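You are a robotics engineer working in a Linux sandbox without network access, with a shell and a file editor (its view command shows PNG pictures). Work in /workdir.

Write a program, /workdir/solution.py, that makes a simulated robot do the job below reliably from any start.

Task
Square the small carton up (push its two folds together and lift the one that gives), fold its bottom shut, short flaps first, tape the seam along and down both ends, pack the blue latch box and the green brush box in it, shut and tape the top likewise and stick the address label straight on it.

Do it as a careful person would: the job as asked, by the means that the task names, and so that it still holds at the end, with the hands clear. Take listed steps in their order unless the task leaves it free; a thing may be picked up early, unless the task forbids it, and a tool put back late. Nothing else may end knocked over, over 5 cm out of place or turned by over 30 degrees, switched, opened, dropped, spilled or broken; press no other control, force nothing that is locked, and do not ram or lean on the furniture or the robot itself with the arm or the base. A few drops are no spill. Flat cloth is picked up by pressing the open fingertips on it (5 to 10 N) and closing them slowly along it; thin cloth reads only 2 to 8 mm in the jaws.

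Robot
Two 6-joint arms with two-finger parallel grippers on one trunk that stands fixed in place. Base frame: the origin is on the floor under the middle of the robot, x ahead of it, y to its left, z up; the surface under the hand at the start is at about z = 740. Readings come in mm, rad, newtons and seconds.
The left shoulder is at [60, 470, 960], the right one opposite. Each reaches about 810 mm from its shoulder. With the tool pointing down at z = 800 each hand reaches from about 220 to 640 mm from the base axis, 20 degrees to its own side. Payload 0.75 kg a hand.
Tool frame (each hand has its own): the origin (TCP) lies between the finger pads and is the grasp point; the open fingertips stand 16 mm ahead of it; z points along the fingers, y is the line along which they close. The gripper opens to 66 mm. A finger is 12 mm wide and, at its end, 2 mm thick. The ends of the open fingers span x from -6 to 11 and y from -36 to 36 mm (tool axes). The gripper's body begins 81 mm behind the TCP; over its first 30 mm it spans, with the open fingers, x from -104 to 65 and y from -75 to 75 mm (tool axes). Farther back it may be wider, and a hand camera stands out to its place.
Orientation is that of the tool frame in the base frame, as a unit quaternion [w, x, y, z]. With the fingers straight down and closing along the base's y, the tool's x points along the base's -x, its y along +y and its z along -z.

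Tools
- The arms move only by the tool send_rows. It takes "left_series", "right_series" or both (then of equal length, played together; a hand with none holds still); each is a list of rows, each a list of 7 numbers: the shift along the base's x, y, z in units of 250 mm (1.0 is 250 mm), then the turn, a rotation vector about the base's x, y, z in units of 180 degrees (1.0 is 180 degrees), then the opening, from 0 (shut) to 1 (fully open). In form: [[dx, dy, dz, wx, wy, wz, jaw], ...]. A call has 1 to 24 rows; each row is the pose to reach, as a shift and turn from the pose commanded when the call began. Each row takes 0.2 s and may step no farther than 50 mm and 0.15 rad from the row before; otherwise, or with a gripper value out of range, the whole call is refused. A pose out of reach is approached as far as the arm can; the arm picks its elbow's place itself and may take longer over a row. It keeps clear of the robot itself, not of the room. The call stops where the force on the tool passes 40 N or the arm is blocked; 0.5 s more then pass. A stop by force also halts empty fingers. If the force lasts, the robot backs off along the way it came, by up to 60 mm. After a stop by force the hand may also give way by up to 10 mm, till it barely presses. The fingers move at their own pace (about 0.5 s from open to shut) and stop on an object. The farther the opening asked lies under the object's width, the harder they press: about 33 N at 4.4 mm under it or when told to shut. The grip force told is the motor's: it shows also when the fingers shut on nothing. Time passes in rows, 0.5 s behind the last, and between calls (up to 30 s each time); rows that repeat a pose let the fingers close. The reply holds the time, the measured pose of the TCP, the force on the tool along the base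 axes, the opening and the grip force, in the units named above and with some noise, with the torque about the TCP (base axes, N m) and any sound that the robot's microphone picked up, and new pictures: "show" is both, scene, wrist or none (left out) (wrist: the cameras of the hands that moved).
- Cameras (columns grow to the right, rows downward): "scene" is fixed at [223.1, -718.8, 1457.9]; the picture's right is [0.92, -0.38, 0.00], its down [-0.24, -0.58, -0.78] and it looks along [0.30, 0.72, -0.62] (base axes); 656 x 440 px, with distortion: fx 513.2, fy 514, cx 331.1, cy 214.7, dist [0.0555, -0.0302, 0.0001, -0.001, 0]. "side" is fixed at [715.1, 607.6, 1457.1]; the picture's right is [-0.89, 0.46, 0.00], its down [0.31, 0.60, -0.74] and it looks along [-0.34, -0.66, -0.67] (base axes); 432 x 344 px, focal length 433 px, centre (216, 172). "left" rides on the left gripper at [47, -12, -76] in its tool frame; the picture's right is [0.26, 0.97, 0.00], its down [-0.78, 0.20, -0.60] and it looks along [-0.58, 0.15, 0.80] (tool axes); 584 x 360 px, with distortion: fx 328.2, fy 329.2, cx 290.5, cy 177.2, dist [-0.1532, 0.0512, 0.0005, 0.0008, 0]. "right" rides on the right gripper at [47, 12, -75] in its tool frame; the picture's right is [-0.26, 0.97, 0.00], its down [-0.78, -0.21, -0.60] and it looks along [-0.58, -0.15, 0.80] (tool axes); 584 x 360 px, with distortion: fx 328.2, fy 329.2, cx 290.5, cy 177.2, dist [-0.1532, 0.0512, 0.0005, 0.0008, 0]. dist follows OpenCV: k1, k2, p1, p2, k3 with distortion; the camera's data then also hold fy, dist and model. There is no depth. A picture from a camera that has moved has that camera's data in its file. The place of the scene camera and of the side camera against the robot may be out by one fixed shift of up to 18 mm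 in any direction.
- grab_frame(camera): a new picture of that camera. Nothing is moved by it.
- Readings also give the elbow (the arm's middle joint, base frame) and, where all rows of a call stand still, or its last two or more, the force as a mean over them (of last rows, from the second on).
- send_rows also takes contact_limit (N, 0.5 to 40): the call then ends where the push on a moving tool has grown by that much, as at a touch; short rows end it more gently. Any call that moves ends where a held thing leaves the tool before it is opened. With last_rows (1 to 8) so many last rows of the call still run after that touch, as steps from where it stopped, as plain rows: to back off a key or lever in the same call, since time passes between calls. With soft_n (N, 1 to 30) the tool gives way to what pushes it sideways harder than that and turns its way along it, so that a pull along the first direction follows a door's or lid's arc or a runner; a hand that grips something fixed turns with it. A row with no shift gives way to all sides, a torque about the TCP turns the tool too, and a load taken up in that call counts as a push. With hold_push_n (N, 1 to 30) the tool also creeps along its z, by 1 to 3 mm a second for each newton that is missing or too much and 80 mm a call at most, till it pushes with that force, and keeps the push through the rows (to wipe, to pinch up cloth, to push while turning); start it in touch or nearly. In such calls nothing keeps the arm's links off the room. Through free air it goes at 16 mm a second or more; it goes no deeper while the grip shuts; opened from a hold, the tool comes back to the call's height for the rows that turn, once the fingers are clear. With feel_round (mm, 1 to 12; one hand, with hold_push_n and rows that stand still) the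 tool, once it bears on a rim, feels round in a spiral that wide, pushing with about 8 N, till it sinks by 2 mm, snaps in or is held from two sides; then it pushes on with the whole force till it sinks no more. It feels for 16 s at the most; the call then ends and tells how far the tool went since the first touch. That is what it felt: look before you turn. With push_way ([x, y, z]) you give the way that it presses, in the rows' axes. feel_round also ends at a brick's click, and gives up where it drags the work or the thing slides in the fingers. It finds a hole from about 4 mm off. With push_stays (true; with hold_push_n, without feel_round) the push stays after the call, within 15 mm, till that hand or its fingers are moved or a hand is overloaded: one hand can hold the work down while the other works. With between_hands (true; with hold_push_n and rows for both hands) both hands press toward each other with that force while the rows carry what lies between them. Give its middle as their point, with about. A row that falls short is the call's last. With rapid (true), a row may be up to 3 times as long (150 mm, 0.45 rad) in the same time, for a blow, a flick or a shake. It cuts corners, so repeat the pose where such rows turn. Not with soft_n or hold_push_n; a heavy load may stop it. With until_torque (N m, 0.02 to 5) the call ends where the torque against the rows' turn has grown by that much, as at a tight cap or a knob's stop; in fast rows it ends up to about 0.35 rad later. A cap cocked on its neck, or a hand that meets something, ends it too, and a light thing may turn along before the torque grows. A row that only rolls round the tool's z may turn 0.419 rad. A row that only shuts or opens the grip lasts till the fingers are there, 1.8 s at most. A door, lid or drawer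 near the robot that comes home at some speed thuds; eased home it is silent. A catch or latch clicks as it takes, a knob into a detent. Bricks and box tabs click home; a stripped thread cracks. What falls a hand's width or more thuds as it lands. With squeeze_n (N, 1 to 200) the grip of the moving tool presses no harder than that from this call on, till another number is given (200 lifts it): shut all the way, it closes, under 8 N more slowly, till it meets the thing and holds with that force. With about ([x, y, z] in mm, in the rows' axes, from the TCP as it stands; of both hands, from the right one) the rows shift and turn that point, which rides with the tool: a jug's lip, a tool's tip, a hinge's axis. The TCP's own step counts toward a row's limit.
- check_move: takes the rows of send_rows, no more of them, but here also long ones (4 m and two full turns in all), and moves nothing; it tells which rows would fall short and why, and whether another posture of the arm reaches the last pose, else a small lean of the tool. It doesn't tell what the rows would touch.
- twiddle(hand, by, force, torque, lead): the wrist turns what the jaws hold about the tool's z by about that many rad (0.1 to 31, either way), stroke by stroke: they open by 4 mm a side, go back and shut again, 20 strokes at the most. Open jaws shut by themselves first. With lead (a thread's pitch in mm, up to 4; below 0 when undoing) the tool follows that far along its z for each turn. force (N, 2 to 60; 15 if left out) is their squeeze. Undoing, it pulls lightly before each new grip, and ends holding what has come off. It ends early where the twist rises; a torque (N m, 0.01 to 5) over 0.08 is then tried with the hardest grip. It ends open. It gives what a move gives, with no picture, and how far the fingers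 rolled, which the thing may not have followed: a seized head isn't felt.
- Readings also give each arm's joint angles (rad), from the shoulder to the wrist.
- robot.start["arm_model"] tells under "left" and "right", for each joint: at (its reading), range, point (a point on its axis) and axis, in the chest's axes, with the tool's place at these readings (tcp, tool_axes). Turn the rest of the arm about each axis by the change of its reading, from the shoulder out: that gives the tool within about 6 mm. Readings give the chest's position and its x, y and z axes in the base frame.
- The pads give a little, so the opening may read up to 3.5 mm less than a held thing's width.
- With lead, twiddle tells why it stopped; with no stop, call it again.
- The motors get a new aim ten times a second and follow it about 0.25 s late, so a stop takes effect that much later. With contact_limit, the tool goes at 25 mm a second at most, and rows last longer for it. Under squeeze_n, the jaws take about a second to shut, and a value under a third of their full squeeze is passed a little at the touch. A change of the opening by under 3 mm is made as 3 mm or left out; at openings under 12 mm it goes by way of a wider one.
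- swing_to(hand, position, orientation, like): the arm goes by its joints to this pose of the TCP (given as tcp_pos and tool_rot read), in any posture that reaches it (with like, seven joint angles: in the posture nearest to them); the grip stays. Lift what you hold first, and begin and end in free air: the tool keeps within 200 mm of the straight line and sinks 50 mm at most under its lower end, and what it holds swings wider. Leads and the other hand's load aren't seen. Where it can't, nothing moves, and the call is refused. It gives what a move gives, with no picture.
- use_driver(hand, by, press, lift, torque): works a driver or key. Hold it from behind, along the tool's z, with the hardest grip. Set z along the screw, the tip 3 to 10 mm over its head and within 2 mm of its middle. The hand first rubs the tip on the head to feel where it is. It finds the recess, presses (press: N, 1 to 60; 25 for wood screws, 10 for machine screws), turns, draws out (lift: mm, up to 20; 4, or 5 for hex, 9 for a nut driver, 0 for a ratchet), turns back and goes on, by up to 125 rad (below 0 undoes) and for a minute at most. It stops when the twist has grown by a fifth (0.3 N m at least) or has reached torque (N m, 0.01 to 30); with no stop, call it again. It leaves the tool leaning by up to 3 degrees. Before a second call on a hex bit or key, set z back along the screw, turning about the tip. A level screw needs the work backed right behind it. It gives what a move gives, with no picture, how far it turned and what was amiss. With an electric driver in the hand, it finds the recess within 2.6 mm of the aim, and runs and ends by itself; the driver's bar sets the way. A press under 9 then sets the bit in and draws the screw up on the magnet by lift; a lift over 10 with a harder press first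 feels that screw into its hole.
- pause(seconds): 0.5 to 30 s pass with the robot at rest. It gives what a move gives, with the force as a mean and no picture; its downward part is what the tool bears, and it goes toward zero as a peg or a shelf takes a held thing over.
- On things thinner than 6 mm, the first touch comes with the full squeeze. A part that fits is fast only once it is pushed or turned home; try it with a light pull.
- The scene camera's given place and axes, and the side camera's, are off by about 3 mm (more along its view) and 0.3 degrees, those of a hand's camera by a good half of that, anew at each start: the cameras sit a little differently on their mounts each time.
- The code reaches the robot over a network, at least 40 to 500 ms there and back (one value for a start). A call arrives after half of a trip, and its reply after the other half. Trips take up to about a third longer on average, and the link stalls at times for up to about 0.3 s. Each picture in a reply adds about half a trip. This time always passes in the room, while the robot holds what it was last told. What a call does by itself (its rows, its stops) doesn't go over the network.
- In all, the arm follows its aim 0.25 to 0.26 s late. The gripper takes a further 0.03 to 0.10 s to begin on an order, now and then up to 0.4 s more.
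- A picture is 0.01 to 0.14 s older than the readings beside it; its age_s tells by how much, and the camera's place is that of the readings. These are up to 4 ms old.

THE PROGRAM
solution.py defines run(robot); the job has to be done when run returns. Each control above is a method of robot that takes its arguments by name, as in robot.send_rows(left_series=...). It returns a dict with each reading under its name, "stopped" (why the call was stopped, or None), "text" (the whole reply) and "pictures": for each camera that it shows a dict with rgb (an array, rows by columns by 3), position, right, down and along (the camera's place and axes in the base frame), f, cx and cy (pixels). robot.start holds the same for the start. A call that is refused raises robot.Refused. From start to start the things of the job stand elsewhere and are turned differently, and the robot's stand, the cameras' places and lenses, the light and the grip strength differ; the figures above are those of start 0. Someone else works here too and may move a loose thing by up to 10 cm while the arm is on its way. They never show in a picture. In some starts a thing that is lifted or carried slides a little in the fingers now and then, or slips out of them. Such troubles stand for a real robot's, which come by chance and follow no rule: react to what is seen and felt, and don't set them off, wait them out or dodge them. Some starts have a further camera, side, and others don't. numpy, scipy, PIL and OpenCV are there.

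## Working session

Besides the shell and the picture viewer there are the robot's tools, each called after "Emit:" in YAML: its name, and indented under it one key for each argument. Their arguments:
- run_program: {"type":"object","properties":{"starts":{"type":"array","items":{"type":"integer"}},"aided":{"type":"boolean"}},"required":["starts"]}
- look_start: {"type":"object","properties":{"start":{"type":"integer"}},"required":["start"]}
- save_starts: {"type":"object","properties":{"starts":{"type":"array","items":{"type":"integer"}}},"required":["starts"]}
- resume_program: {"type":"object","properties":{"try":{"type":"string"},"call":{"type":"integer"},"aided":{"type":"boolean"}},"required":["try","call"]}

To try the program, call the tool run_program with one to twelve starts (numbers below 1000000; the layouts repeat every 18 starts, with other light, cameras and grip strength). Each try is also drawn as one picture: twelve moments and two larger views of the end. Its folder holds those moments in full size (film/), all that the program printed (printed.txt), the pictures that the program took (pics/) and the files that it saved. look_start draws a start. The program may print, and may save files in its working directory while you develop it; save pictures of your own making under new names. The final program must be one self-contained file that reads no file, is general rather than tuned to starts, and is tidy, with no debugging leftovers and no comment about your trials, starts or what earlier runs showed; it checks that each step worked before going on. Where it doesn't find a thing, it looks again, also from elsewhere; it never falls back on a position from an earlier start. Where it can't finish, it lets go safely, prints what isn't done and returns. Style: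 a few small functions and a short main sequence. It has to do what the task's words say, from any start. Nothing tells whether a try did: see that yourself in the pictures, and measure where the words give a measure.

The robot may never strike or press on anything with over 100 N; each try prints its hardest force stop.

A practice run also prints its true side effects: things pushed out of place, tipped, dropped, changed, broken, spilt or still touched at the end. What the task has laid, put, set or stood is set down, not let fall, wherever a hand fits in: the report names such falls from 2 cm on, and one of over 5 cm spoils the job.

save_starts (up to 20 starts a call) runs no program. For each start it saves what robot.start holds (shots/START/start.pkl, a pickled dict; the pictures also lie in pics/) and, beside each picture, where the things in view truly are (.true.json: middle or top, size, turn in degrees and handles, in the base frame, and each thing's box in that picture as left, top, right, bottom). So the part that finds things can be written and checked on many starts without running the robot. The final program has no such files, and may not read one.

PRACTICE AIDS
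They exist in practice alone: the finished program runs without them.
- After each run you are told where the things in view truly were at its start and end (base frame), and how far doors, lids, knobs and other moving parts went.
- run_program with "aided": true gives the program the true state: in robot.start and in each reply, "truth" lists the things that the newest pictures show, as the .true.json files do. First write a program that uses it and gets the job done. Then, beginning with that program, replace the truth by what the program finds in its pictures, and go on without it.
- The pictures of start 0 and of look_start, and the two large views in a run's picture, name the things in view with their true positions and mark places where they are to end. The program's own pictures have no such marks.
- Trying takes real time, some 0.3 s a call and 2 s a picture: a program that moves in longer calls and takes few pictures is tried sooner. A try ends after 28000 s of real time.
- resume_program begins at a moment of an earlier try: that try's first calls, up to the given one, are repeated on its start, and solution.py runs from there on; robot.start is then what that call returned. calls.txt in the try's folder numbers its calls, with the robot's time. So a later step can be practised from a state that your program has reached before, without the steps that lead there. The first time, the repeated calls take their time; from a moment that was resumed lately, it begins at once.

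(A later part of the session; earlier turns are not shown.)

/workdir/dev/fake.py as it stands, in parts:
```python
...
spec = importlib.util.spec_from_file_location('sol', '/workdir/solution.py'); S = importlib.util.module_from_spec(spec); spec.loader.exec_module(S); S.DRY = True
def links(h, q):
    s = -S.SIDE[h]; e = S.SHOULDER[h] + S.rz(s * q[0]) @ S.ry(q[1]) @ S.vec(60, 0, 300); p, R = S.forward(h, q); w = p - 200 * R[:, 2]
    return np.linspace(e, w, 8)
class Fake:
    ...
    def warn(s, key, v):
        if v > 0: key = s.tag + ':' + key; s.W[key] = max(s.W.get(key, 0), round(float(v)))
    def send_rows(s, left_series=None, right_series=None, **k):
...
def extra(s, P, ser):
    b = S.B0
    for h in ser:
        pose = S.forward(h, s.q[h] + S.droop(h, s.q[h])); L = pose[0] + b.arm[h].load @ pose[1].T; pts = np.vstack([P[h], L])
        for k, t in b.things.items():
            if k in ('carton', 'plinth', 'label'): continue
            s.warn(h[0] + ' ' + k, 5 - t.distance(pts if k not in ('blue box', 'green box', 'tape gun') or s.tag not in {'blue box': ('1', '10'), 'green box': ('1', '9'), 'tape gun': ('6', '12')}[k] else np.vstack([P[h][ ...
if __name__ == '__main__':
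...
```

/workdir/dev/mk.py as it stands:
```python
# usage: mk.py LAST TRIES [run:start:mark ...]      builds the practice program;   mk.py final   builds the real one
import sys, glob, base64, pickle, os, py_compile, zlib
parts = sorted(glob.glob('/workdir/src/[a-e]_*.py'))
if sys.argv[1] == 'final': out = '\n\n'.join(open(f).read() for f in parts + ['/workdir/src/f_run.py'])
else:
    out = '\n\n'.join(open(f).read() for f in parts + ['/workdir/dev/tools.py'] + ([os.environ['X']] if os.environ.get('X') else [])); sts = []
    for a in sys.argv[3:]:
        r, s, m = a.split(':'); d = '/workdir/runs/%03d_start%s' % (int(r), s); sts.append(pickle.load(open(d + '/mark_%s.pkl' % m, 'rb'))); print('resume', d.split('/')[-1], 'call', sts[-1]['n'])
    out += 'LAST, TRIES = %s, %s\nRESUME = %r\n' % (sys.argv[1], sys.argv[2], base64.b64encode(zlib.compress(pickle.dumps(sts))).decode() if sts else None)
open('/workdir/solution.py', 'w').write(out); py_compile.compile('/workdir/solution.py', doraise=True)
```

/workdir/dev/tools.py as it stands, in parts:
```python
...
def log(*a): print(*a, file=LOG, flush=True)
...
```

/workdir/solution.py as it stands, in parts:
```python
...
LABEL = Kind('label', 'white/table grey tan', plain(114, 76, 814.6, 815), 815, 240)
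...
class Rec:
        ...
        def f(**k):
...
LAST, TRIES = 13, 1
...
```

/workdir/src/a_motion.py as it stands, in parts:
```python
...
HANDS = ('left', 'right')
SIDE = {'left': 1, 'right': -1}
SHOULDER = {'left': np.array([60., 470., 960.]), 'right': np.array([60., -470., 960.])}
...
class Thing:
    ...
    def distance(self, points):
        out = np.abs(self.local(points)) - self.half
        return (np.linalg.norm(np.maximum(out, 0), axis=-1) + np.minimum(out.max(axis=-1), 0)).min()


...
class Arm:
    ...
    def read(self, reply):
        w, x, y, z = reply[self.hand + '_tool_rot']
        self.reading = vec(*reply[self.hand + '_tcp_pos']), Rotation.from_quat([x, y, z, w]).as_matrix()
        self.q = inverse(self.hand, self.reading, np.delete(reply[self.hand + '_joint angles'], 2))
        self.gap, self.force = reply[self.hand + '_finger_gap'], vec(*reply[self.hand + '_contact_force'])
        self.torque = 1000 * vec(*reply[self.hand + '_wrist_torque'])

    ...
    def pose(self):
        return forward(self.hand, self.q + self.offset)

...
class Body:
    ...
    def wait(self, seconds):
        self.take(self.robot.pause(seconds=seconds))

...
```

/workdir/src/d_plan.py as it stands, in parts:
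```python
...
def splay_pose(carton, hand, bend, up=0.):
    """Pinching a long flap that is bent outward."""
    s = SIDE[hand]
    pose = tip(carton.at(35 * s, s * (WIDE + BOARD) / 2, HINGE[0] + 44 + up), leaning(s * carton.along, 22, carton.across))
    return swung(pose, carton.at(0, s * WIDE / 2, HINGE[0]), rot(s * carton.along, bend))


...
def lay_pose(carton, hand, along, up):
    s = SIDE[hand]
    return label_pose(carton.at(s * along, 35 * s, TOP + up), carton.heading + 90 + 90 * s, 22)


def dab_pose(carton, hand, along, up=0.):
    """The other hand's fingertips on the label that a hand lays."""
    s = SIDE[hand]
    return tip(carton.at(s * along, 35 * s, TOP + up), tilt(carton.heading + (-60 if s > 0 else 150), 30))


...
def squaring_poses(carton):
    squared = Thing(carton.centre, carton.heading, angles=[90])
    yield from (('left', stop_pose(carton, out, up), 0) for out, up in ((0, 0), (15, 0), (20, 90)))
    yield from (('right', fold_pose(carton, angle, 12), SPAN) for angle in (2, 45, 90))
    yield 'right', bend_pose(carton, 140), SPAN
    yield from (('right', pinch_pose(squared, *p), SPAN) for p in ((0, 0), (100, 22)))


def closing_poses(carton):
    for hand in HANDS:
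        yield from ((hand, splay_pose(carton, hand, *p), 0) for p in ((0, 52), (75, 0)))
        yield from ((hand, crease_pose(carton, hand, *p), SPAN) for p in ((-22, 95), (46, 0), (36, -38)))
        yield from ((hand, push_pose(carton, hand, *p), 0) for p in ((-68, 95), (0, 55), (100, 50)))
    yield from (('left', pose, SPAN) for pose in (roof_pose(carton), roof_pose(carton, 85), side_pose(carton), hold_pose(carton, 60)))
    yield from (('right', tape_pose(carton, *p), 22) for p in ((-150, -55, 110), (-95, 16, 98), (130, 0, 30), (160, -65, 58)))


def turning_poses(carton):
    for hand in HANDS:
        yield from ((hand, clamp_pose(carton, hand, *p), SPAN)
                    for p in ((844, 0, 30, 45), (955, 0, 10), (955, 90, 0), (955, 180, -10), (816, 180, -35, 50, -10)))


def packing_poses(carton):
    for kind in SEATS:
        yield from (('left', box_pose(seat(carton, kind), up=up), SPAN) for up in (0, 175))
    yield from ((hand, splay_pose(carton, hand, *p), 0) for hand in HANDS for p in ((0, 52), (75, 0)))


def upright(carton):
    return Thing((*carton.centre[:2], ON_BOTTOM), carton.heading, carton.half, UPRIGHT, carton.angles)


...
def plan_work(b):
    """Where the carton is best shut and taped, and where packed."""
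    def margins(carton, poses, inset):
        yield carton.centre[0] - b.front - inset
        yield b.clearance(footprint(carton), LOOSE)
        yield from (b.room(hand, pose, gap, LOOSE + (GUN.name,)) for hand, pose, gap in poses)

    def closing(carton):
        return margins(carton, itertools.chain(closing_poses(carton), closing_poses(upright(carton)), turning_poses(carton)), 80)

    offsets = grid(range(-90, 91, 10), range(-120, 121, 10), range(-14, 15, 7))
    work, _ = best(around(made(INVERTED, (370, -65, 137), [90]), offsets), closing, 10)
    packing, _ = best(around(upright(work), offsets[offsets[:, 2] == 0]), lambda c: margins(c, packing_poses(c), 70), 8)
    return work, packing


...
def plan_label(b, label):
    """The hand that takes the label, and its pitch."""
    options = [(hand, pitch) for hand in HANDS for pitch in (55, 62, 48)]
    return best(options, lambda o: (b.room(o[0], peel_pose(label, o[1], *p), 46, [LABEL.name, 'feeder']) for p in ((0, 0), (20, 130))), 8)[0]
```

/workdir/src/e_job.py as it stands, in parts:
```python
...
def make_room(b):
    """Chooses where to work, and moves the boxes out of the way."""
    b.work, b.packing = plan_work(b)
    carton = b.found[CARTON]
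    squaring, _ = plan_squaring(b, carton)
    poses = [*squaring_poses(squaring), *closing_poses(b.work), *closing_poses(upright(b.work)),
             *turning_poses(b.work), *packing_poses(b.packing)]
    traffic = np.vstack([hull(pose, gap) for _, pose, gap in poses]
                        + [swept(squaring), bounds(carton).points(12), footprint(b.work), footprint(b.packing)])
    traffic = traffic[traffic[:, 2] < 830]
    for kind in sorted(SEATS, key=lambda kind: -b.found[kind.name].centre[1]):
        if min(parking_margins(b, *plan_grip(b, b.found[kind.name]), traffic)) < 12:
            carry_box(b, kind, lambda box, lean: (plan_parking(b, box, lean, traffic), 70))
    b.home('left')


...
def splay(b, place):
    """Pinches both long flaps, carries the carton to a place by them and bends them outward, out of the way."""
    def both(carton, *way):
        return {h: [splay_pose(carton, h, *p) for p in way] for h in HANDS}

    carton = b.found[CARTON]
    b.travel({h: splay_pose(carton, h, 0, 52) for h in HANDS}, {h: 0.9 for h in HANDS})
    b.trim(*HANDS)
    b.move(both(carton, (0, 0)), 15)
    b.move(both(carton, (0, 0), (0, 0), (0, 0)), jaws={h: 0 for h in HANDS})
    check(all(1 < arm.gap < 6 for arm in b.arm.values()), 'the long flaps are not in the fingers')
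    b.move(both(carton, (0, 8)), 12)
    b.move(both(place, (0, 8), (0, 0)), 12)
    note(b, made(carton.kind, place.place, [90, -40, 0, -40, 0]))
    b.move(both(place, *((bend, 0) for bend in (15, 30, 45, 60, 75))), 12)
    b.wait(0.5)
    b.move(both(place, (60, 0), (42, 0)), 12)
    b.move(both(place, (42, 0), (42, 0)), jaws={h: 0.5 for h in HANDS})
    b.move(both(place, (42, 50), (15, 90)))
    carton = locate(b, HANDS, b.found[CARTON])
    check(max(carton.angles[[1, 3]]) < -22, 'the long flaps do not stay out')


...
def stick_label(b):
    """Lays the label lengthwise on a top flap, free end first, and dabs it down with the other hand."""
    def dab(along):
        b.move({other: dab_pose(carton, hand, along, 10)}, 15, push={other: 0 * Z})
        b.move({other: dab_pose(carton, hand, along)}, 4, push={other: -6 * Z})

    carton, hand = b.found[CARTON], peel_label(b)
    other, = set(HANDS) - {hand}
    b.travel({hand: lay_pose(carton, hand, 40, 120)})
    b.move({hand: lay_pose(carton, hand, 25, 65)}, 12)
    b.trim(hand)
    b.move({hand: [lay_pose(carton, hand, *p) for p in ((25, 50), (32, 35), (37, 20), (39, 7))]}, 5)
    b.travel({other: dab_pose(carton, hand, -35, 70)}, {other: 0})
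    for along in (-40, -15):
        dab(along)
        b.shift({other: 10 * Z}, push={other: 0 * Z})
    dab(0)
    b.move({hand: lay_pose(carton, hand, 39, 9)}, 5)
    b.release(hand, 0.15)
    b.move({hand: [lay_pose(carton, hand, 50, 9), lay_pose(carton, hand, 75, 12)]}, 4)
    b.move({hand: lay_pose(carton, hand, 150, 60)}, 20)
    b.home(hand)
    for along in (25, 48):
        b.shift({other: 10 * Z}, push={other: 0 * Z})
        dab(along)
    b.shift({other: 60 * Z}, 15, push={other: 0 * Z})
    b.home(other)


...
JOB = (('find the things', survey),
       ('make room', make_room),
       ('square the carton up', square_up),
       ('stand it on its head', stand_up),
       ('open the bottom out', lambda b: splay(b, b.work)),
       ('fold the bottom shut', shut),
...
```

```bash
cd /workdir && python3 - <<'E'
def sub(path, old, new):
    s = open(path).read(); assert s.count(old) == 1, (path, old); open(path, 'w').write(s.replace(old, new))
sub('dev/fake.py',"key = s.tag + ':' + key;","key = s.tag + ':' + [f.name + str(f.lineno) for f in traceback.extract_stack() if 'solution' in f.filename and f.lineno > JOBLINE and f.name not in ('f', 'g', 'run', 'roll', '<lambda>')][-1] + ':' + key;")
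sub('dev/fake.py',"def links","import traceback; JOBLINE = open('/workdir/solution.py').read().split('def carry_box')[0].count('\\n')\ndef links")
sub('dev/fake.py',"if 'solution' in f.filename and f.lineno > JOBLINE and f.name not in ('f', 'g', 'run', 'roll', '<lambda>')][-1]","if 'solution' in f.filename and f.lineno > JOBLINE and f.name not in ('f', 'g', 'roll', '<lambda>')][-1]")
sub('dev/fake.py',"            if k in ('carton', 'plinth', 'label'): continue\n","            if k in ('carton', 'plinth', 'label') or k == 'tape gun' and s.tag in ('6', '12') or k == 'feeder' and s.tag == '13' and b.arm[h].pose[0][2] < 850 and t.distance(b.arm[h].pose[0]) < 40: continue\n")
D='src/d_plan.py'
sub(D,'''    for hand in HANDS:
        yield from ((hand, splay_pose(carton, hand, *p), 0) for p in ((0, 52), (75, 0)))
        yield from ((hand, crease_pose''','''    for hand in HANDS:
        yield from ((hand, crease_pose''')
sub(D,'''def closing_poses''','''def splaying_poses(carton):
    return ((hand, splay_pose(carton, hand, *p), 0) for hand in HANDS for p in ((0, 52), (SPLAY, 0)))


def closing_poses''')
sub(D,'''    yield from ((hand, splay_pose(carton, hand, *p), 0) for hand in HANDS for p in ((0, 52), (75, 0)))
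''','''    yield from splaying_poses(carton)


def labelling_poses(carton, hand):
    yield from ((hand, lay_pose(carton, hand, *p), 10) for p in ((25, 65), (39, 7), (150, 60)))
    yield from ((OTHER[hand], dab_pose(carton, hand, along), 0) for along in (-40, 48))


def working_poses(carton, hand):
    return itertools.chain(closing_poses(carton), closing_poses(upright(carton)), turning_poses(carton),
                           splaying_poses(carton), labelling_poses(upright(carton), hand))
''')
sub(D,'''    def closing(carton):
        return margins(carton, itertools.chain(closing_poses(carton), closing_poses(upright(carton)), turning_poses(carton)), 80)

''','''    hand, _ = plan_label(b, b.found[LABEL.name])
''')
sub(D,"offsets), closing, 10)","offsets), lambda c: margins(c, working_poses(c, hand), 80), 10)")
sub(D,"packing_poses(c), 70), 8)","packing_poses(c), 70), 20)")
sub(D,"SEATS =","SPLAY = 69                                               # how far the long flaps are bent outward\nSEATS =")
sub('src/a_motion.py',"SIDE = {'left': 1, 'right': -1}","SIDE, OTHER = {'left': 1, 'right': -1}, {'left': 'right', 'right': 'left'}")
E='src/e_job.py'
sub(E,"    other, = set(HANDS) - {hand}\n","    other = OTHER[hand]\n")
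sub(E,"(15, 30, 45, 60, 75))), 12)\n    b.wait(0.5)","(15, 30, 45, 60, SPLAY))), 12)\n    b.wait(1)")
sub(E,'''[*squaring_poses(squaring), *closing_poses(b.work), *closing_poses(upright(b.work)),
             *turning_poses(b.work), *packing_poses(b.packing)]''','''[*squaring_poses(squaring), *working_poses(b.work, 'left'), *packing_poses(b.packing)]''')
E
python3 dev/mk.py 13 1; cat > dev/all.sh <<'E'
cd /workdir; timeout 560 python3 dev/fake.py $1 > tmp/d1.txt 2>&1 & timeout 560 python3 dev/fake.py $2 > tmp/d2.txt 2>&1; wait; cat tmp/d1.txt tmp/d2.txt
E
bash dev/all.sh 0,1,2,3 4,7,9,12
```

```text
0 927 s, 346 calls W [370. -65. 137.] P [330.  15.] 3:stand_up1233:rplinth=4 3:stand_up1235:rplinth=8 8:splay1270:rjump=3 13:peel_label1477:l feeder=2
1 936 s, 345 calls W [370. -65. 137.] P [340.  45.] 2:raise_fold1179:lq2=0 3:stand_up1233:rplinth=5 6:take_gun1334:rsing=0 6:take_gun1342:rsing=5 6:take_gun1342:rjump=35 6:take_gun1342:rq6=1 6:put_gun_back1349:rq6=1 6:put_gun_back1349:rsing=5 6:put_gun_back1349:rjump=37 6:put_gun_back1354:rsing=4 6:put_gun_back1354:rjump=6 6:tape1429:rsing=0 8:splay1266:rjump=0 8:splay1266:l feeder=4 8:splay1270:rjump=3 10:carry_box1090:lsing=40 10:carry_box1090:lq4=25 10:carry_box1090:lq6=36 10:carry_box1098:lsing=44 10:carry_box1098:lq6=34 10:carry_box1098:lq4=23 12:take_gun1334:rsing=0 12:take_gun1342:rsing=5 12:take_gun1342:rjump=35 12:take_gun1342:rq6=1 12:put_gun_back1349:rq6=1 12:put_gun_back1349:rsing=5 12:put_gun_back1349:rjump=37 12:put_gun_back1354:rsing=4 12:put_gun_back1354:rjump=6 12:tape1429:rsing=1 13:peel_label1477:l feeder=1
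2 918 s, 341 calls W [350. -75. 137.] P [330.  45.] 2:raise_fold1177:ltable=0 3:stand_up1233:rplinth=1 3:stand_up1235:rplinth=8 6:put_gun_back1352:rtable=1 8:splay1266:rjump=2 8:splay1270:rjump=4 9:carry_box1098:lreach=4 9:carry_box1101:l blue box=10 9:carry_box1102:l blue box=10 12:put_gun_back1352:rtable=1 13:peel_label1477:r feeder=7
3 902 s, 333 calls W [360. -65. 137.] P [320.  45.] 2:raise_fold1175:r tape gun=1 3:stand_up1233:rplinth=0 3:stand_up1235:rplinth=1 6:start_tape1375:r leaflet 2=19 6:start_tape1376:r leaflet 2=18 6:start_tape1377:r leaflet 2=10 6:finish_tape1396:rreach=1 8:splay1266:rjump=3 8:splay1266:l feeder=4 8:splay1270:rjump=5 12:start_tape1375:r leaflet 2=18 12:start_tape1375:r leaflet 1=6 12:start_tape1376:r leaflet 1=16 12:start_tape1376:r leaflet 2=7 12:start_tape1377:r leaflet 2=10 12:put_gun_back1348:r leaflet 2=1 13:peel_label1477:l feeder=1
4 950 s, 350 calls W [390. -95. 137.] P [380.  25.] 2:raise_fold1172:l feeder=8 2:raise_fold1175:l feeder=7 2:raise_fold1177:l feeder=6 2:raise_fold1179:l feeder=4 2:bend_walls1198:l feeder=8 3:stand_up1233:rplinth=5 9:carry_box1093:lq6=1 9:carry_box1094:lq6=1 9:carry_box1098:lq6=22 9:carry_box1098:lsing=35 9:carry_box1098:lq4=18 10:carry_box1098:lreach=4 13:peel_label1477:l feeder=3
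7 934 s, 346 calls W [ 330. -145.  144.] P [300. -45.] 2:raise_fold1172:r tape gun=1 2:raise_fold1175:r tape gun=11 2:raise_fold1175:l feeder=5 2:raise_fold1177:l feeder=5 2:raise_fold1179:l feeder=2 3:stand_up1233:rplinth=1 3:stand_up1235:rplinth=14 3:stand_up1236:rplinth=5 3:stand_up1240:rplinth=0 7:turn_over1451:lq4=1 7:turn_over1451:lq6=1 7:turn_over1454:ljump=30 9:carry_box1098:lreach=4 9:carry_box1099:lreach=4 9:carry_box1101:lreach=2 9:carry_box1101:lplinth=12 9:carry_box1102:lplinth=12 9:carry_box1102:lq2=0 9:carry_box1106:lplinth=11 9:carry_box1107:lreach=4 10:carry_box1090:lreach=4 10:carry_box1098:lreach=4 10:carry_box1107:lreach=4 11:crease1281:lreach=4 13:peel_label1477:l feeder=2 13:stick_label1505:lplinth=2
9 931 s, 345 calls W [370. -65. 137.] P [340.  15.] 2:raise_fold1175:l feeder=0 6:take_gun1334:rsing=2 6:take_gun1342:rsing=3 6:take_gun1342:rjump=8 6:take_gun1342:rq6=1 6:put_gun_back1349:rq6=1 6:put_gun_back1349:rsing=3 6:put_gun_back1349:rjump=16 6:put_gun_back1354:rsing=3 6:put_gun_back1354:rjump=13 6:tape1429:rsing=0 8:splay1270:rjump=2 10:carry_box1098:lreach=3 12:take_gun1334:rsing=2 12:take_gun1342:rsing=3 12:take_gun1342:rjump=8 12:take_gun1342:rq6=1 12:put_gun_back1349:rq6=1 12:put_gun_back1349:rsing=3 12:put_gun_back1349:rjump=16 12:put_gun_back1354:rsing=3 12:put_gun_back1354:rjump=13 12:tape1429:rsing=0 13:peel_label1477:l feeder=4
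12 894 s, 330 calls W [360. -65. 137.] P [330.   5.] 3:stand_up1233:rplinth=3 3:stand_up1235:rplinth=9 6:finish_tape1396:rreach=1 8:splay1270:rjump=3 9:carry_box1093:l blue box=19 9:carry_box1094:l blue box=10 9:carry_box1101:lplinth=14 9:carry_box1102:lplinth=13 9:carry_box1106:lplinth=12 10:carry_box1098:lreach=4 13:peel_label1477:l feeder=4
```

```bash
cd /workdir
python3 dev/mk.py 13 2
```

```text
(no output)
```

Emit:
run_program:
  starts: [13,8,15,17,11,6]
  aided: true

```text
start 13: the program ran to its end; ended at 499 s after 181 calls; force stops 0; side effects: none; picture: runs/045_start13/film.png
truly, at the start (base frame, mm): small carton middle [445.0, -55.0, 742.0], turned -90.0 degrees; blue latch box middle [562.0, 100.0, 760.0], turned -76.0 degrees; small carton inside top [400.0, -55.0, 818.0], turned -90.0 degrees; green brush box middle [321.0, 248.0, 756.0], turned -106.0 degrees; address label middle [550.0, 220.0, 815.0], turned -90.0 degrees; label feeder middle [576.0, 220.0, 777.0], turned -90.0 degrees; small carton back bottom flap middle [356.0, -205.0, 751.0], turned to 0.0 degrees (shut 90.0, open 0.0); small carton front bottom flap middle [356.0, -55.0, 742.0], turned to 0.0 degrees (shut 90.0, open 0.0); small carton left bottom flap middle [360.0, -20.0, 748.0], turned to 0.0 degrees (shut 90.0, open 0.0); small carton left wall middle [445.0, -20.0, 748.0], turned to 2.0 degrees (shut 90.0, open 0.0); small carton back wall middle [445.0, -205.0, 751.0], turned to 178.0 degrees (shut 90.0, open 0.0); small carton left top flap middle [530.0, -20.0, 748.0], turned to 0.0 degrees (shut 90.0, open 0.0); small carton back top flap middle [534.0, -205.0, 751.0], turned to 0.0 degrees (shut 90.0, open 0.0); small carton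 front top flap middle [534.0, -55.0, 742.0], turned to 0.0 degrees (shut 90.0, open 0.0)
truly, at the end (base frame, mm): small carton middle [428.0, 3.0, 866.0], turned 142.0 degrees; blue latch box middle [448.0, 312.0, 760.0], turned -59.0 degrees; small carton inside top [381.0, -57.0, 911.0], turned 142.0 degrees; green brush box middle [321.0, 248.0, 756.0], turned -106.0 degrees; address label middle [550.0, 220.0, 815.0], turned -90.0 degrees; small carton right bottom flap middle [318.0, -9.0, 929.0], turned to 66.3 degrees (shut 90.0, open 0.0); small carton right wall middle [291.0, 13.0, 866.0], turned to 87.8 degrees (shut 90.0, open 0.0); small carton back bottom flap middle [316.0, -132.0, 948.0], turned to -35.4 degrees (shut 90.0, open 0.0); small carton front bottom flap middle [442.0, 20.0, 949.0], turned to -34.6 degrees (shut 90.0, open 0.0); small carton back wall middle [329.0, -114.0, 866.0], turned to 92.2 degrees (shut 90.0, open 0.0); small carton right top flap middle [291.0, 14.0, 782.0], turned to -0.0 degrees (shut 90.0, open 0.0); small carton left bottom flap middle [438.0, -100.0, 907.0], turned to 99.2 degrees (shut 90.0, open 0.0); small carton back top flap middle [329.0, -114.0, 778.0], turned to 0.0 degrees (shut 90.0, open 0.0); small carton front top flap middle [428.0, 3.0, 778.0], turned to 0.7 degrees (shut 90.0, open 0.0); small carton left wall middle [467.0, -125.0, 866.0], turned to 87.8 degrees (shut 90.0, open 0.0); small carton left top flap middle [467.0, -125.0, 782.0], turned to 0.0 degrees (shut 90.0, open 0.0)
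truly, parts that move: small carton back bottom flap turns from 90 (shut) to 0 (open) degrees: 0 at the start, -67 to 0.7 on the way, -35.4 at the end; small carton front bottom flap turns from 90 (shut) to 0 (open) degrees: 0 at the start, -65.6 to 1 on the way, -34.6 at the end; small carton left bottom flap turns from 90 (shut) to 0 (open) degrees: 0 at the start, 0 to 163.3 on the way, 99.2 at the end; small carton left wall turns from 90 (shut) to 0 (open) degrees: 2 at the start, 2 to 135.1 on the way, 87.8 at the end; small carton back wall turns from 90 (shut) to 0 (open) degrees: 178 at the start, 45 to 178 on the way, 92.2 at the end; small carton left top flap turns from 90 (shut) to 0 (open) degrees: 0 at the start, 0 to 0 on the way, 0 at the end; small carton back top flap turns from 90 (shut) to 0 (open) degrees: 0 at the start, -1.8 to 0 on the way, 0 at the end; small carton front top flap turns from 90 (shut) to 0 (open) degrees: 0 at the start, 0 to 2.1 on the way, 0.7 at the end

start 8: the program ran to its end; ended at 426 s after 169 calls; force stops 1, the hardest at 42 N; side effects: none; picture: runs/045_start8/film.png
truly, at the start (base frame, mm): small carton middle [467.0, -36.0, 742.0], turned -80.0 degrees; blue latch box middle [465.0, 303.0, 760.0], turned 170.0 degrees; small carton inside top [423.0, -43.0, 818.0], turned -80.0 degrees; green brush box middle [332.0, 185.0, 756.0], turned 129.0 degrees; address label middle [636.0, 162.0, 815.0], turned -85.0 degrees; small carton front bottom flap middle [379.0, -51.0, 742.0], turned to 0.0 degrees (shut 90.0, open 0.0); small carton back bottom flap middle [406.0, -199.0, 751.0], turned to 0.0 degrees (shut 90.0, open 0.0); small carton left bottom flap middle [377.0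, -16.0, 748.0], turned to 0.0 degrees (shut 90.0, open 0.0); small carton right bottom flap middle [416.0, -233.0, 744.0], turned to -0.0 degrees (shut 90.0, open 0.0); small carton back wall middle [493.0, -183.0, 751.0], turned to 178.0 degrees (shut 90.0, open 0.0); small carton left wall middle [461.0, -1.0, 748.0], turned to 2.0 degrees (shut 90.0, open 0.0); small carton right wall middle [500.0, -218.0, 744.0], turned to 2.0 degrees (shut 90.0, open 0.0); small carton left top flap middle [544.0, 14.0, 748.0], turned to 0.0 degrees (shut 90.0, open 0.0); small carton front top flap middle [554.0, -20.0, 742.0], turned to 0.0 degrees (shut 90.0, open 0.0); small carton back top flap middle [581.0, -167.0, 751.0], turned to 0.0 degrees (shut 90.0, open 0.0); label feeder middle [662.0, 165.0, 777.0], turned -85.0 degrees
truly, at the end (base frame, mm): small carton middle [448.0, -3.0, 866.0], turned 146.0 degrees; blue latch box middle [465.0, 303.0, 760.0], turned 170.0 degrees; small carton inside top [405.0, -67.0, 911.0], turned 146.0 degrees; green brush box middle [310.0, 218.0, 756.0], turned 121.0 degrees; address label middle [636.0, 162.0, 815.0], turned -85.0 degrees; small carton right bottom flap middle [317.0, -12.0, 943.0], turned to 39.9 degrees (shut 90.0, open 0.0); small carton right wall middle [300.0, 5.0, 866.0], turned to 78.0 degrees (shut 90.0, open 0.0); small carton back bottom flap middle [326.0, -130.0, 948.0], turned to -35.6 degrees (shut 90.0, open 0.0); small carton back wall middle [338.0, -111.0, 866.0], turned to 102.0 degrees (shut 90.0, open 0.0); small carton front bottom flap middle [460.0, 15.0, 948.0], turned to -35.0 degrees (shut 90.0, open 0.0); small carton right top flap middle [300.0, 5.0, 782.0], turned to -0.0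 degrees (shut 90.0, open 0.0); small carton left bottom flap middle [469.0, -103.0, 944.0], turned to 37.4 degrees (shut 90.0, open 0.0); small carton back top flap middle [338.0, -111.0, 778.0], turned to -0.5 degrees (shut 90.0, open 0.0); small carton front top flap middle [447.0, -4.0, 778.0], turned to 0.5 degrees (shut 90.0, open 0.0); small carton left wall middle [485.0, -120.0, 866.0], turned to 78.0 degrees (shut 90.0, open 0.0); small carton left top flap middle [485.0, -120.0, 782.0], turned to 0.0 degrees (shut 90.0, open 0.0)
truly, parts that move: small carton front bottom flap turns from 90 (shut) to 0 (open) degrees: 0 at the start, -67 to 0.3 on the way, -35 at the end; small carton back bottom flap turns from 90 (shut) to 0 (open) degrees: 0 at the start, -67.9 to 0 on the way, -35.6 at the end; small carton left bottom flap turns from 90 (shut) to 0 (open) degrees: 0 at the start, 0 to 73.8 on the way, 37.4 at the end; small carton right bottom flap turns from 90 (shut) to 0 (open) degrees: -0 at the start, -4.4 to 71.9 on the way, 39.9 at the end; small carton back wall turns from 90 (shut) to 0 (open) degrees: 178 at the start, 45 to 178 on the way, 102 at the end; small carton left wall turns from 90 (shut) to 0 (open) degrees: 2 at the start, 2 to 135 on the way, 78 at the end; small carton right wall turns from 90 (shut) to 0 (open) degrees: 2 at the start, 2 to 135 on the way, 78 at the end; small carton left top flap turns from 90 (shut) to 0 (open) degrees: 0 at the start, 0 to 0 on the way, 0 at the end

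start 15: the program ran to its end; ended at 363 s after 135 calls; force stops 0; side effects: none; picture: runs/045_start15/film.png
truly, at the start (base frame, mm): small carton middle [445.0, -55.0, 742.0], turned -90.0 degrees; blue latch box middle [333.0, 174.0, 760.0], turned 91.0 degrees; small carton inside top [400.0, -55.0, 818.0], turned -90.0 degrees; green brush box middle [441.0, 223.0, 756.0], turned -109.0 degrees; address label middle [550.0, 220.0, 815.0], turned -90.0 degrees; label feeder middle [576.0, 220.0, 777.0], turned -90.0 degrees; small carton left bottom flap middle [360.0, -20.0, 748.0], turned to 0.0 degrees (shut 90.0, open 0.0); small carton front bottom flap middle [356.0, -55.0, 742.0], turned to 0.0 degrees (shut 90.0, open 0.0); small carton back bottom flap middle [356.0, -205.0, 751.0], turned to 0.0 degrees (shut 90.0, open 0.0); small carton left wall middle [445.0, -20.0, 748.0], turned to 2.0 degrees (shut 90.0, open 0.0); small carton right bottom flap middle [360.0, -240.0, 744.0], turned to -0.0 degrees (shut 90.0, open 0.0); small carton back wall middle [445.0, -205.0, 751.0], turned to 178.0 degrees (shut 90.0, open 0.0); small carton left top flap middle [530.0, -20.0, 748.0], turned to 0.0 degrees (shut 90.0, open 0.0); small carton right wall middle [445.0, -240.0, 744.0], turned to 2.0 degrees (shut 90.0, open 0.0); small carton front top flap middle [534.0, -55.0, 742.0], turned to 0.0 degrees (shut 90.0, open 0.0); small carton back top flap middle [534.0, -205.0, 751.0], turned to 0.0 degrees (shut 90.0, open 0.0)
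truly, at the end (base frame, mm): small carton middle [448.0, -101.0, 742.0], turned -95.0 degrees; blue latch box middle [319.0, 263.0, 760.0], turned 90.0 degrees; small carton inside top [404.0, -97.0, 818.0], turned -95.0 degrees; green brush box middle [441.0, 223.0, 756.0], turned -109.0 degrees; address label middle [550.0, 220.0, 815.0], turned -90.0 degrees; small carton back bottom flap middle [349.0, -209.0, 840.0], turned to 0.0 degrees (shut 90.0, open 0.0); small carton back wall middle [437.0, -217.0, 840.0], turned to 141.1 degrees (shut 90.0, open 0.0); label feeder middle [576.0, 220.0, 777.0], turned -90.0 degrees; small carton back top flap middle [526.0, -225.0, 840.0], turned to 0.0 degrees (shut 90.0, open 0.0); small carton right bottom flap middle [348.0, -262.0, 789.0], turned to -0.0 degrees (shut 90.0, open 0.0); small carton right wall middle [433.0, -270.0, 789.0], turned to 38.9 degrees (shut 90.0, open 0.0); small carton left bottom flap middle [368.0, -40.0, 792.0], turned to 0.0 degrees (shut 90.0, open 0.0)
truly, parts that move: small carton left bottom flap turns from 90 (shut) to 0 (open) degrees: 0 at the start, 0 to 0 on the way, 0 at the end; small carton front bottom flap turns from 90 (shut) to 0 (open) degrees: 0 at the start, 0 to 0.1 on the way, 0.1 at the end; small carton back bottom flap turns from 90 (shut) to 0 (open) degrees: 0 at the start, 0 to 0 on the way, 0 at the end; small carton left wall turns from 90 (shut) to 0 (open) degrees: 2 at the start, 2 to 90.3 on the way, 38.9 at the end; small carton right bottom flap turns from 90 (shut) to 0 (open) degrees: -0 at the start, -0 to -0 on the way, -0 at the end; small carton back wall turns from 90 (shut) to 0 (open) degrees: 178 at the start, 89.7 to 178 on the way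, 141.1 at the end; small carton left top flap turns from 90 (shut) to 0 (open) degrees: 0 at the start, 0 to 0 on the way, 0 at the end; small carton right wall turns from 90 (shut) to 0 (open) degrees: 2 at the start, 2 to 38.9 on the way, 38.9 at the end

start 17: the program ran to its end; ended at 415 s after 167 calls; force stops 1, the hardest at 43 N; side effects: none; picture: runs/045_start17/film.png
truly, at the start (base frame, mm): small carton middle [400.0, -125.0, 742.0], turned -77.0 degrees; blue latch box middle [422.0, 107.0, 760.0], turned 121.0 degrees; small carton inside top [357.0, -135.0, 818.0], turned -77.0 degrees; green brush box middle [515.0, 225.0, 756.0], turned -126.0 degrees; address label middle [633.0, 80.0, 815.0], turned -127.0 degrees; small carton left bottom flap middle [309.0, -110.0, 748.0], turned to 0.0 degrees (shut 90.0, open 0.0); small carton front bottom flap middle [314.0, -145.0, 742.0], turned to 0.0 degrees (shut 90.0, open 0.0); small carton left wall middle [392.0, -90.0, 748.0], turned to 2.0 degrees (shut 90.0, open 0.0); small carton back bottom flap middle [348.0, -291.0, 751.0], turned to 0.0 degrees (shut 90.0, open 0.0); small carton back wall middle [435.0, -270.0, 751.0], turned to 178.0 degrees (shut 90.0, open 0.0); small carton left top flap middle [475.0, -71.0, 748.0], turned to 0.0 degrees (shut 90.0, open 0.0); small carton right bottom flap middle [360.0, -324.0, 744.0], turned to -0.0 degrees (shut 90.0, open 0.0); small carton front top flap middle [487.0, -104.0, 742.0], turned to 0.0 degrees (shut 90.0, open 0.0); small carton right wall middle [443.0, -305.0, 744.0], turned to 2.0 degrees (shut 90.0, open 0.0); small carton back top flap middle [521.0, -250.0, 751.0], turned to 0.0 degrees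 (shut 90.0, open 0.0); label feeder middle [654.0, 64.0, 777.0], turned -127.0 degrees
truly, at the end (base frame, mm): small carton middle [459.0, -18.0, 866.0], turned 148.0 degrees; blue latch box middle [389.0, 244.0, 760.0], turned 90.0 degrees; small carton inside top [418.0, -84.0, 911.0], turned 148.0 degrees; green brush box middle [515.0, 225.0, 756.0], turned -126.0 degrees; address label middle [633.0, 80.0, 815.0], turned -127.0 degrees; small carton right bottom flap middle [324.0, -28.0, 944.0], turned to 37.2 degrees (shut 90.0, open 0.0); small carton right wall middle [308.0, -12.0, 866.0], turned to 74.9 degrees (shut 90.0, open 0.0); small carton back bottom flap middle [335.0, -143.0, 948.0], turned to -35.4 degrees (shut 90.0, open 0.0); small carton back wall middle [347.0, -124.0, 866.0], turned to 105.1 degrees (shut 90.0, open 0.0); small carton front bottom flap middle [470.0, 0.0, 949.0], turned to -34.8 degrees (shut 90.0, open 0.0); small carton right top flap middle [308.0, -12.0, 782.0], turned to -0.0 degrees (shut 90.0, open 0.0); small carton left bottom flap middle [482.0, -114.0, 944.0], turned to 36.1 degrees (shut 90.0, open 0.0); small carton back top flap middle [347.0, -124.0, 778.0], turned to 0.3 degrees (shut 90.0, open 0.0); small carton front top flap middle [458.0, -19.0, 778.0], turned to 1.2 degrees (shut 90.0, open 0.0); small carton left wall middle [497.0, -131.0, 866.0], turned to 74.9 degrees (shut 90.0, open 0.0); small carton left top flap middle [497.0, -131.0, 782.0], turned to 0.0 degrees (shut 90.0, open 0.0)
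truly, parts that move: small carton left bottom flap turns from 90 (shut) to 0 (open) degrees: 0 at the start, 0 to 71.5 on the way, 36.1 at the end; small carton front bottom flap turns from 90 (shut) to 0 (open) degrees: 0 at the start, -66.3 to 0.3 on the way, -34.8 at the end; small carton left wall turns from 90 (shut) to 0 (open) degrees: 2 at the start, 2 to 135 on the way, 74.9 at the end; small carton back bottom flap turns from 90 (shut) to 0 (open) degrees: 0 at the start, -67.5 to 0.4 on the way, -35.4 at the end; small carton back wall turns from 90 (shut) to 0 (open) degrees: 178 at the start, 45 to 178 on the way, 105.1 at the end; small carton left top flap turns from 90 (shut) to 0 (open) degrees: 0 at the start, 0 to 0 on the way, 0 at the end; small carton right bottom flap turns from 90 (shut) to 0 (open) degrees: -0 at the start, -4.6 to 67.5 on the way, 37.2 at the end; small carton front top flap turns from 90 (shut) to 0 (open) degrees: 0 at the start, -3 to 6 on the way, 1.2 at the end

start 11: the program ran to its end; ended at 308 s after 136 calls; force stops 0; side effects: none; picture: runs/045_start11/film.png
truly, at the start (base frame, mm): small carton middle [425.0, -144.0, 742.0], turned -80.0 degrees; blue latch box middle [419.0, 52.0, 760.0], turned 96.0 degrees; small carton inside top [381.0, -151.0, 818.0], turned -80.0 degrees; green brush box middle [424.0, 195.0, 756.0], turned -162.0 degrees; address label middle [604.0, 221.0, 815.0], turned -104.0 degrees; small carton left bottom flap middle [335.0, -124.0, 748.0], turned to 0.0 degrees (shut 90.0, open 0.0); small carton front bottom flap middle [337.0, -159.0, 742.0], turned to 0.0 degrees (shut 90.0, open 0.0); small carton left wall middle [419.0, -109.0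, 748.0], turned to 2.0 degrees (shut 90.0, open 0.0); label feeder middle [629.0, 215.0, 777.0], turned -104.0 degrees; small carton back bottom flap middle [362.0, -307.0, 751.0], turned to 0.0 degrees (shut 90.0, open 0.0); small carton left top flap middle [502.0, -95.0, 748.0], turned to 0.0 degrees (shut 90.0, open 0.0); small carton back wall middle [450.0, -292.0, 751.0], turned to 178.0 degrees (shut 90.0, open 0.0); small carton front top flap middle [512.0, -129.0, 742.0], turned to 0.0 degrees (shut 90.0, open 0.0); small carton right bottom flap middle [372.0, -341.0, 744.0], turned to -0.0 degrees (shut 90.0, open 0.0); small carton right wall middle [456.0, -326.0, 744.0], turned to 2.0 degrees (shut 90.0, open 0.0); small carton back top flap middle [537.0, -276.0, 751.0], turned to 0.0 degrees (shut 90.0, open 0.0)
truly, at the end (base frame, mm): small carton middle [425.0, -144.0, 742.0], turned -80.0 degrees; blue latch box middle [419.0, 52.0, 760.0], turned 96.0 degrees; small carton inside top [381.0, -151.0, 818.0], turned -80.0 degrees; green brush box middle [433.0, 202.0, 756.0], turned -150.0 degrees; address label middle [604.0, 221.0, 815.0], turned -104.0 degrees; small carton left wall middle [419.0, -109.0, 748.0], turned to 2.0 degrees (shut 90.0, open 0.0); small carton left top flap middle [502.0, -95.0, 748.0], turned to 0.0 degrees (shut 90.0, open 0.0); small carton left bottom flap middle [335.0, -124.0, 748.0], turned to 0.0 degrees (shut 90.0, open 0.0); small carton front top flap middle [512.0, -129.0, 742.0], turned to 0.0 degrees (shut 90.0, open 0.0); small carton front bottom flap middle [337.0, -159.0, 742.0], turned to 0.0 degrees (shut 90.0, open 0.0); small carton back bottom flap middle [362.0, -307.0, 751.0], turned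 to 0.0 degrees (shut 90.0, open 0.0); small carton right bottom flap middle [372.0, -341.0, 744.0], turned to -0.0 degrees (shut 90.0, open 0.0); label feeder middle [629.0, 215.0, 777.0], turned -104.0 degrees; small carton back wall middle [450.0, -292.0, 751.0], turned to 178.0 degrees (shut 90.0, open 0.0); small carton right wall middle [456.0, -326.0, 744.0], turned to 2.0 degrees (shut 90.0, open 0.0); small carton right top flap middle [540.0, -312.0, 744.0], turned to -0.0 degrees (shut 90.0, open 0.0)
truly, parts that move: small carton left bottom flap turns from 90 (shut) to 0 (open) degrees: 0 at the start, 0 to 0 on the way, 0 at the end; small carton front bottom flap turns from 90 (shut) to 0 (open) degrees: 0 at the start, 0 to 0 on the way, 0 at the end; small carton left wall turns from 90 (shut) to 0 (open) degrees: 2 at the start, 2 to 2 on the way, 2 at the end; small carton back bottom flap turns from 90 (shut) to 0 (open) degrees: 0 at the start, 0 to 0 on the way, 0 at the end; small carton left top flap turns from 90 (shut) to 0 (open) degrees: 0 at the start, 0 to 0 on the way, 0 at the end; small carton back wall turns from 90 (shut) to 0 (open) degrees: 178 at the start, 178 to 178 on the way, 178 at the end; small carton front top flap turns from 90 (shut) to 0 (open) degrees: 0 at the start, 0 to 0 on the way, 0 at the end; small carton right bottom flap turns from 90 (shut) to 0 (open) degrees: -0 at the start, -0 to -0 on the way, -0 at the end

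start 6: the program ran to its end; ended at 457 s after 188 calls; force stops 2, the hardest at 40 N; side effects: none; picture: runs/045_start6/film.png
truly, at the start (base frame, mm): small carton middle [375.0, -117.0, 742.0], turned -64.0 degrees; blue latch box middle [442.0, 82.0, 760.0], turned -79.0 degrees; small carton inside top [334.0, -136.0, 818.0], turned -64.0 degrees; green brush box middle [310.0, 111.0, 756.0], turned 170.0 degrees; address label middle [581.0, 147.0, 815.0], turned -83.0 degrees; small carton left bottom flap middle [283.0, -122.0, 748.0], turned to 0.0 degrees (shut 90.0, open 0.0); small carton left wall middle [359.0, -85.0, 748.0], turned to 2.0 degrees (shut 90.0, open 0.0); small carton front bottom flap middle [295.0, -155.0, 742.0], turned to 0.0 degrees (shut 90.0, open 0.0); small carton back bottom flap middle [360.0, -290.0, 751.0], turned to 0.0 degrees (shut 90.0, open 0.0); small carton left top flap middle [436.0, -48.0, 748.0], turned to 0.0 degrees (shut 90.0, open 0.0); small carton back wall middle [440.0, -251.0, 751.0], turned to 178.0 degrees (shut 90.0, open 0.0); small carton front top flap middle [454.0, -78.0, 742.0], turned to 0.0 degrees (shut 90.0, open 0.0); small carton back top flap middle [520.0, -212.0, 751.0], turned to 0.0 degrees (shut 90.0, open 0.0); label feeder middle [607.0, 150.0, 777.0], turned -83.0 degrees
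truly, at the end (base frame, mm): small carton middle [410.0, -26.0, 866.0], turned 137.0 degrees; blue latch box middle [523.0, 201.0, 760.0], turned -61.0 degrees; small carton inside top [358.0, -82.0, 911.0], turned 137.0 degrees; green brush box middle [374.0, 226.0, 756.0], turned -180.0 degrees; address label middle [559.0, 95.0, 774.0], turned -171.0 degrees; small carton right bottom flap middle [269.0, 2.0, 951.0], turned to -0.0 degrees (shut 90.0, open 0.0); small carton back bottom flap middle [291.0, -123.0, 955.0], turned to -0.0 degrees (shut 90.0, open 0.0); small carton front bottom flap middle [410.0, -26.0, 955.0], turned to 0.1 degrees (shut 90.0, open 0.0); small carton right wall middle [269.0, 1.0, 866.0], turned to 81.8 degrees (shut 90.0, open 0.0); small carton back wall middle [291.0, -123.0, 866.0], turned to 98.2 degrees (shut 90.0, open 0.0); small carton left bottom flap middle [433.0, -150.0, 951.0], turned to 0.0 degrees (shut 90.0, open 0.0)
truly, parts that move: small carton left bottom flap turns from 90 (shut) to 0 (open) degrees: 0 at the start, 0 to 0 on the way, 0 at the end; small carton left wall turns from 90 (shut) to 0 (open) degrees: 2 at the start, 2 to 135 on the way, 81.8 at the end; small carton front bottom flap turns from 90 (shut) to 0 (open) degrees: 0 at the start, 0 to 0.1 on the way, 0.1 at the end; small carton back bottom flap turns from 90 (shut) to 0 (open) degrees: 0 at the start, 0 to 0 on the way, -0 at the end; small carton left top flap turns from 90 (shut) to 0 (open) degrees: 0 at the start, 0 to 0 on the way, 0 at the end; small carton back wall turns from 90 (shut) to 0 (open) degrees: 178 at the start, 45 to 178 on the way, 98.2 at the end; small carton front top flap turns from 90 (shut) to 0 (open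) degrees: 0 at the start, 0 to 0.6 on the way, 0.6 at the end; small carton back top flap turns from 90 (shut) to 0 (open) degrees: 0 at the start, -0.3 to 0 on the way, -0.3 at the end
```

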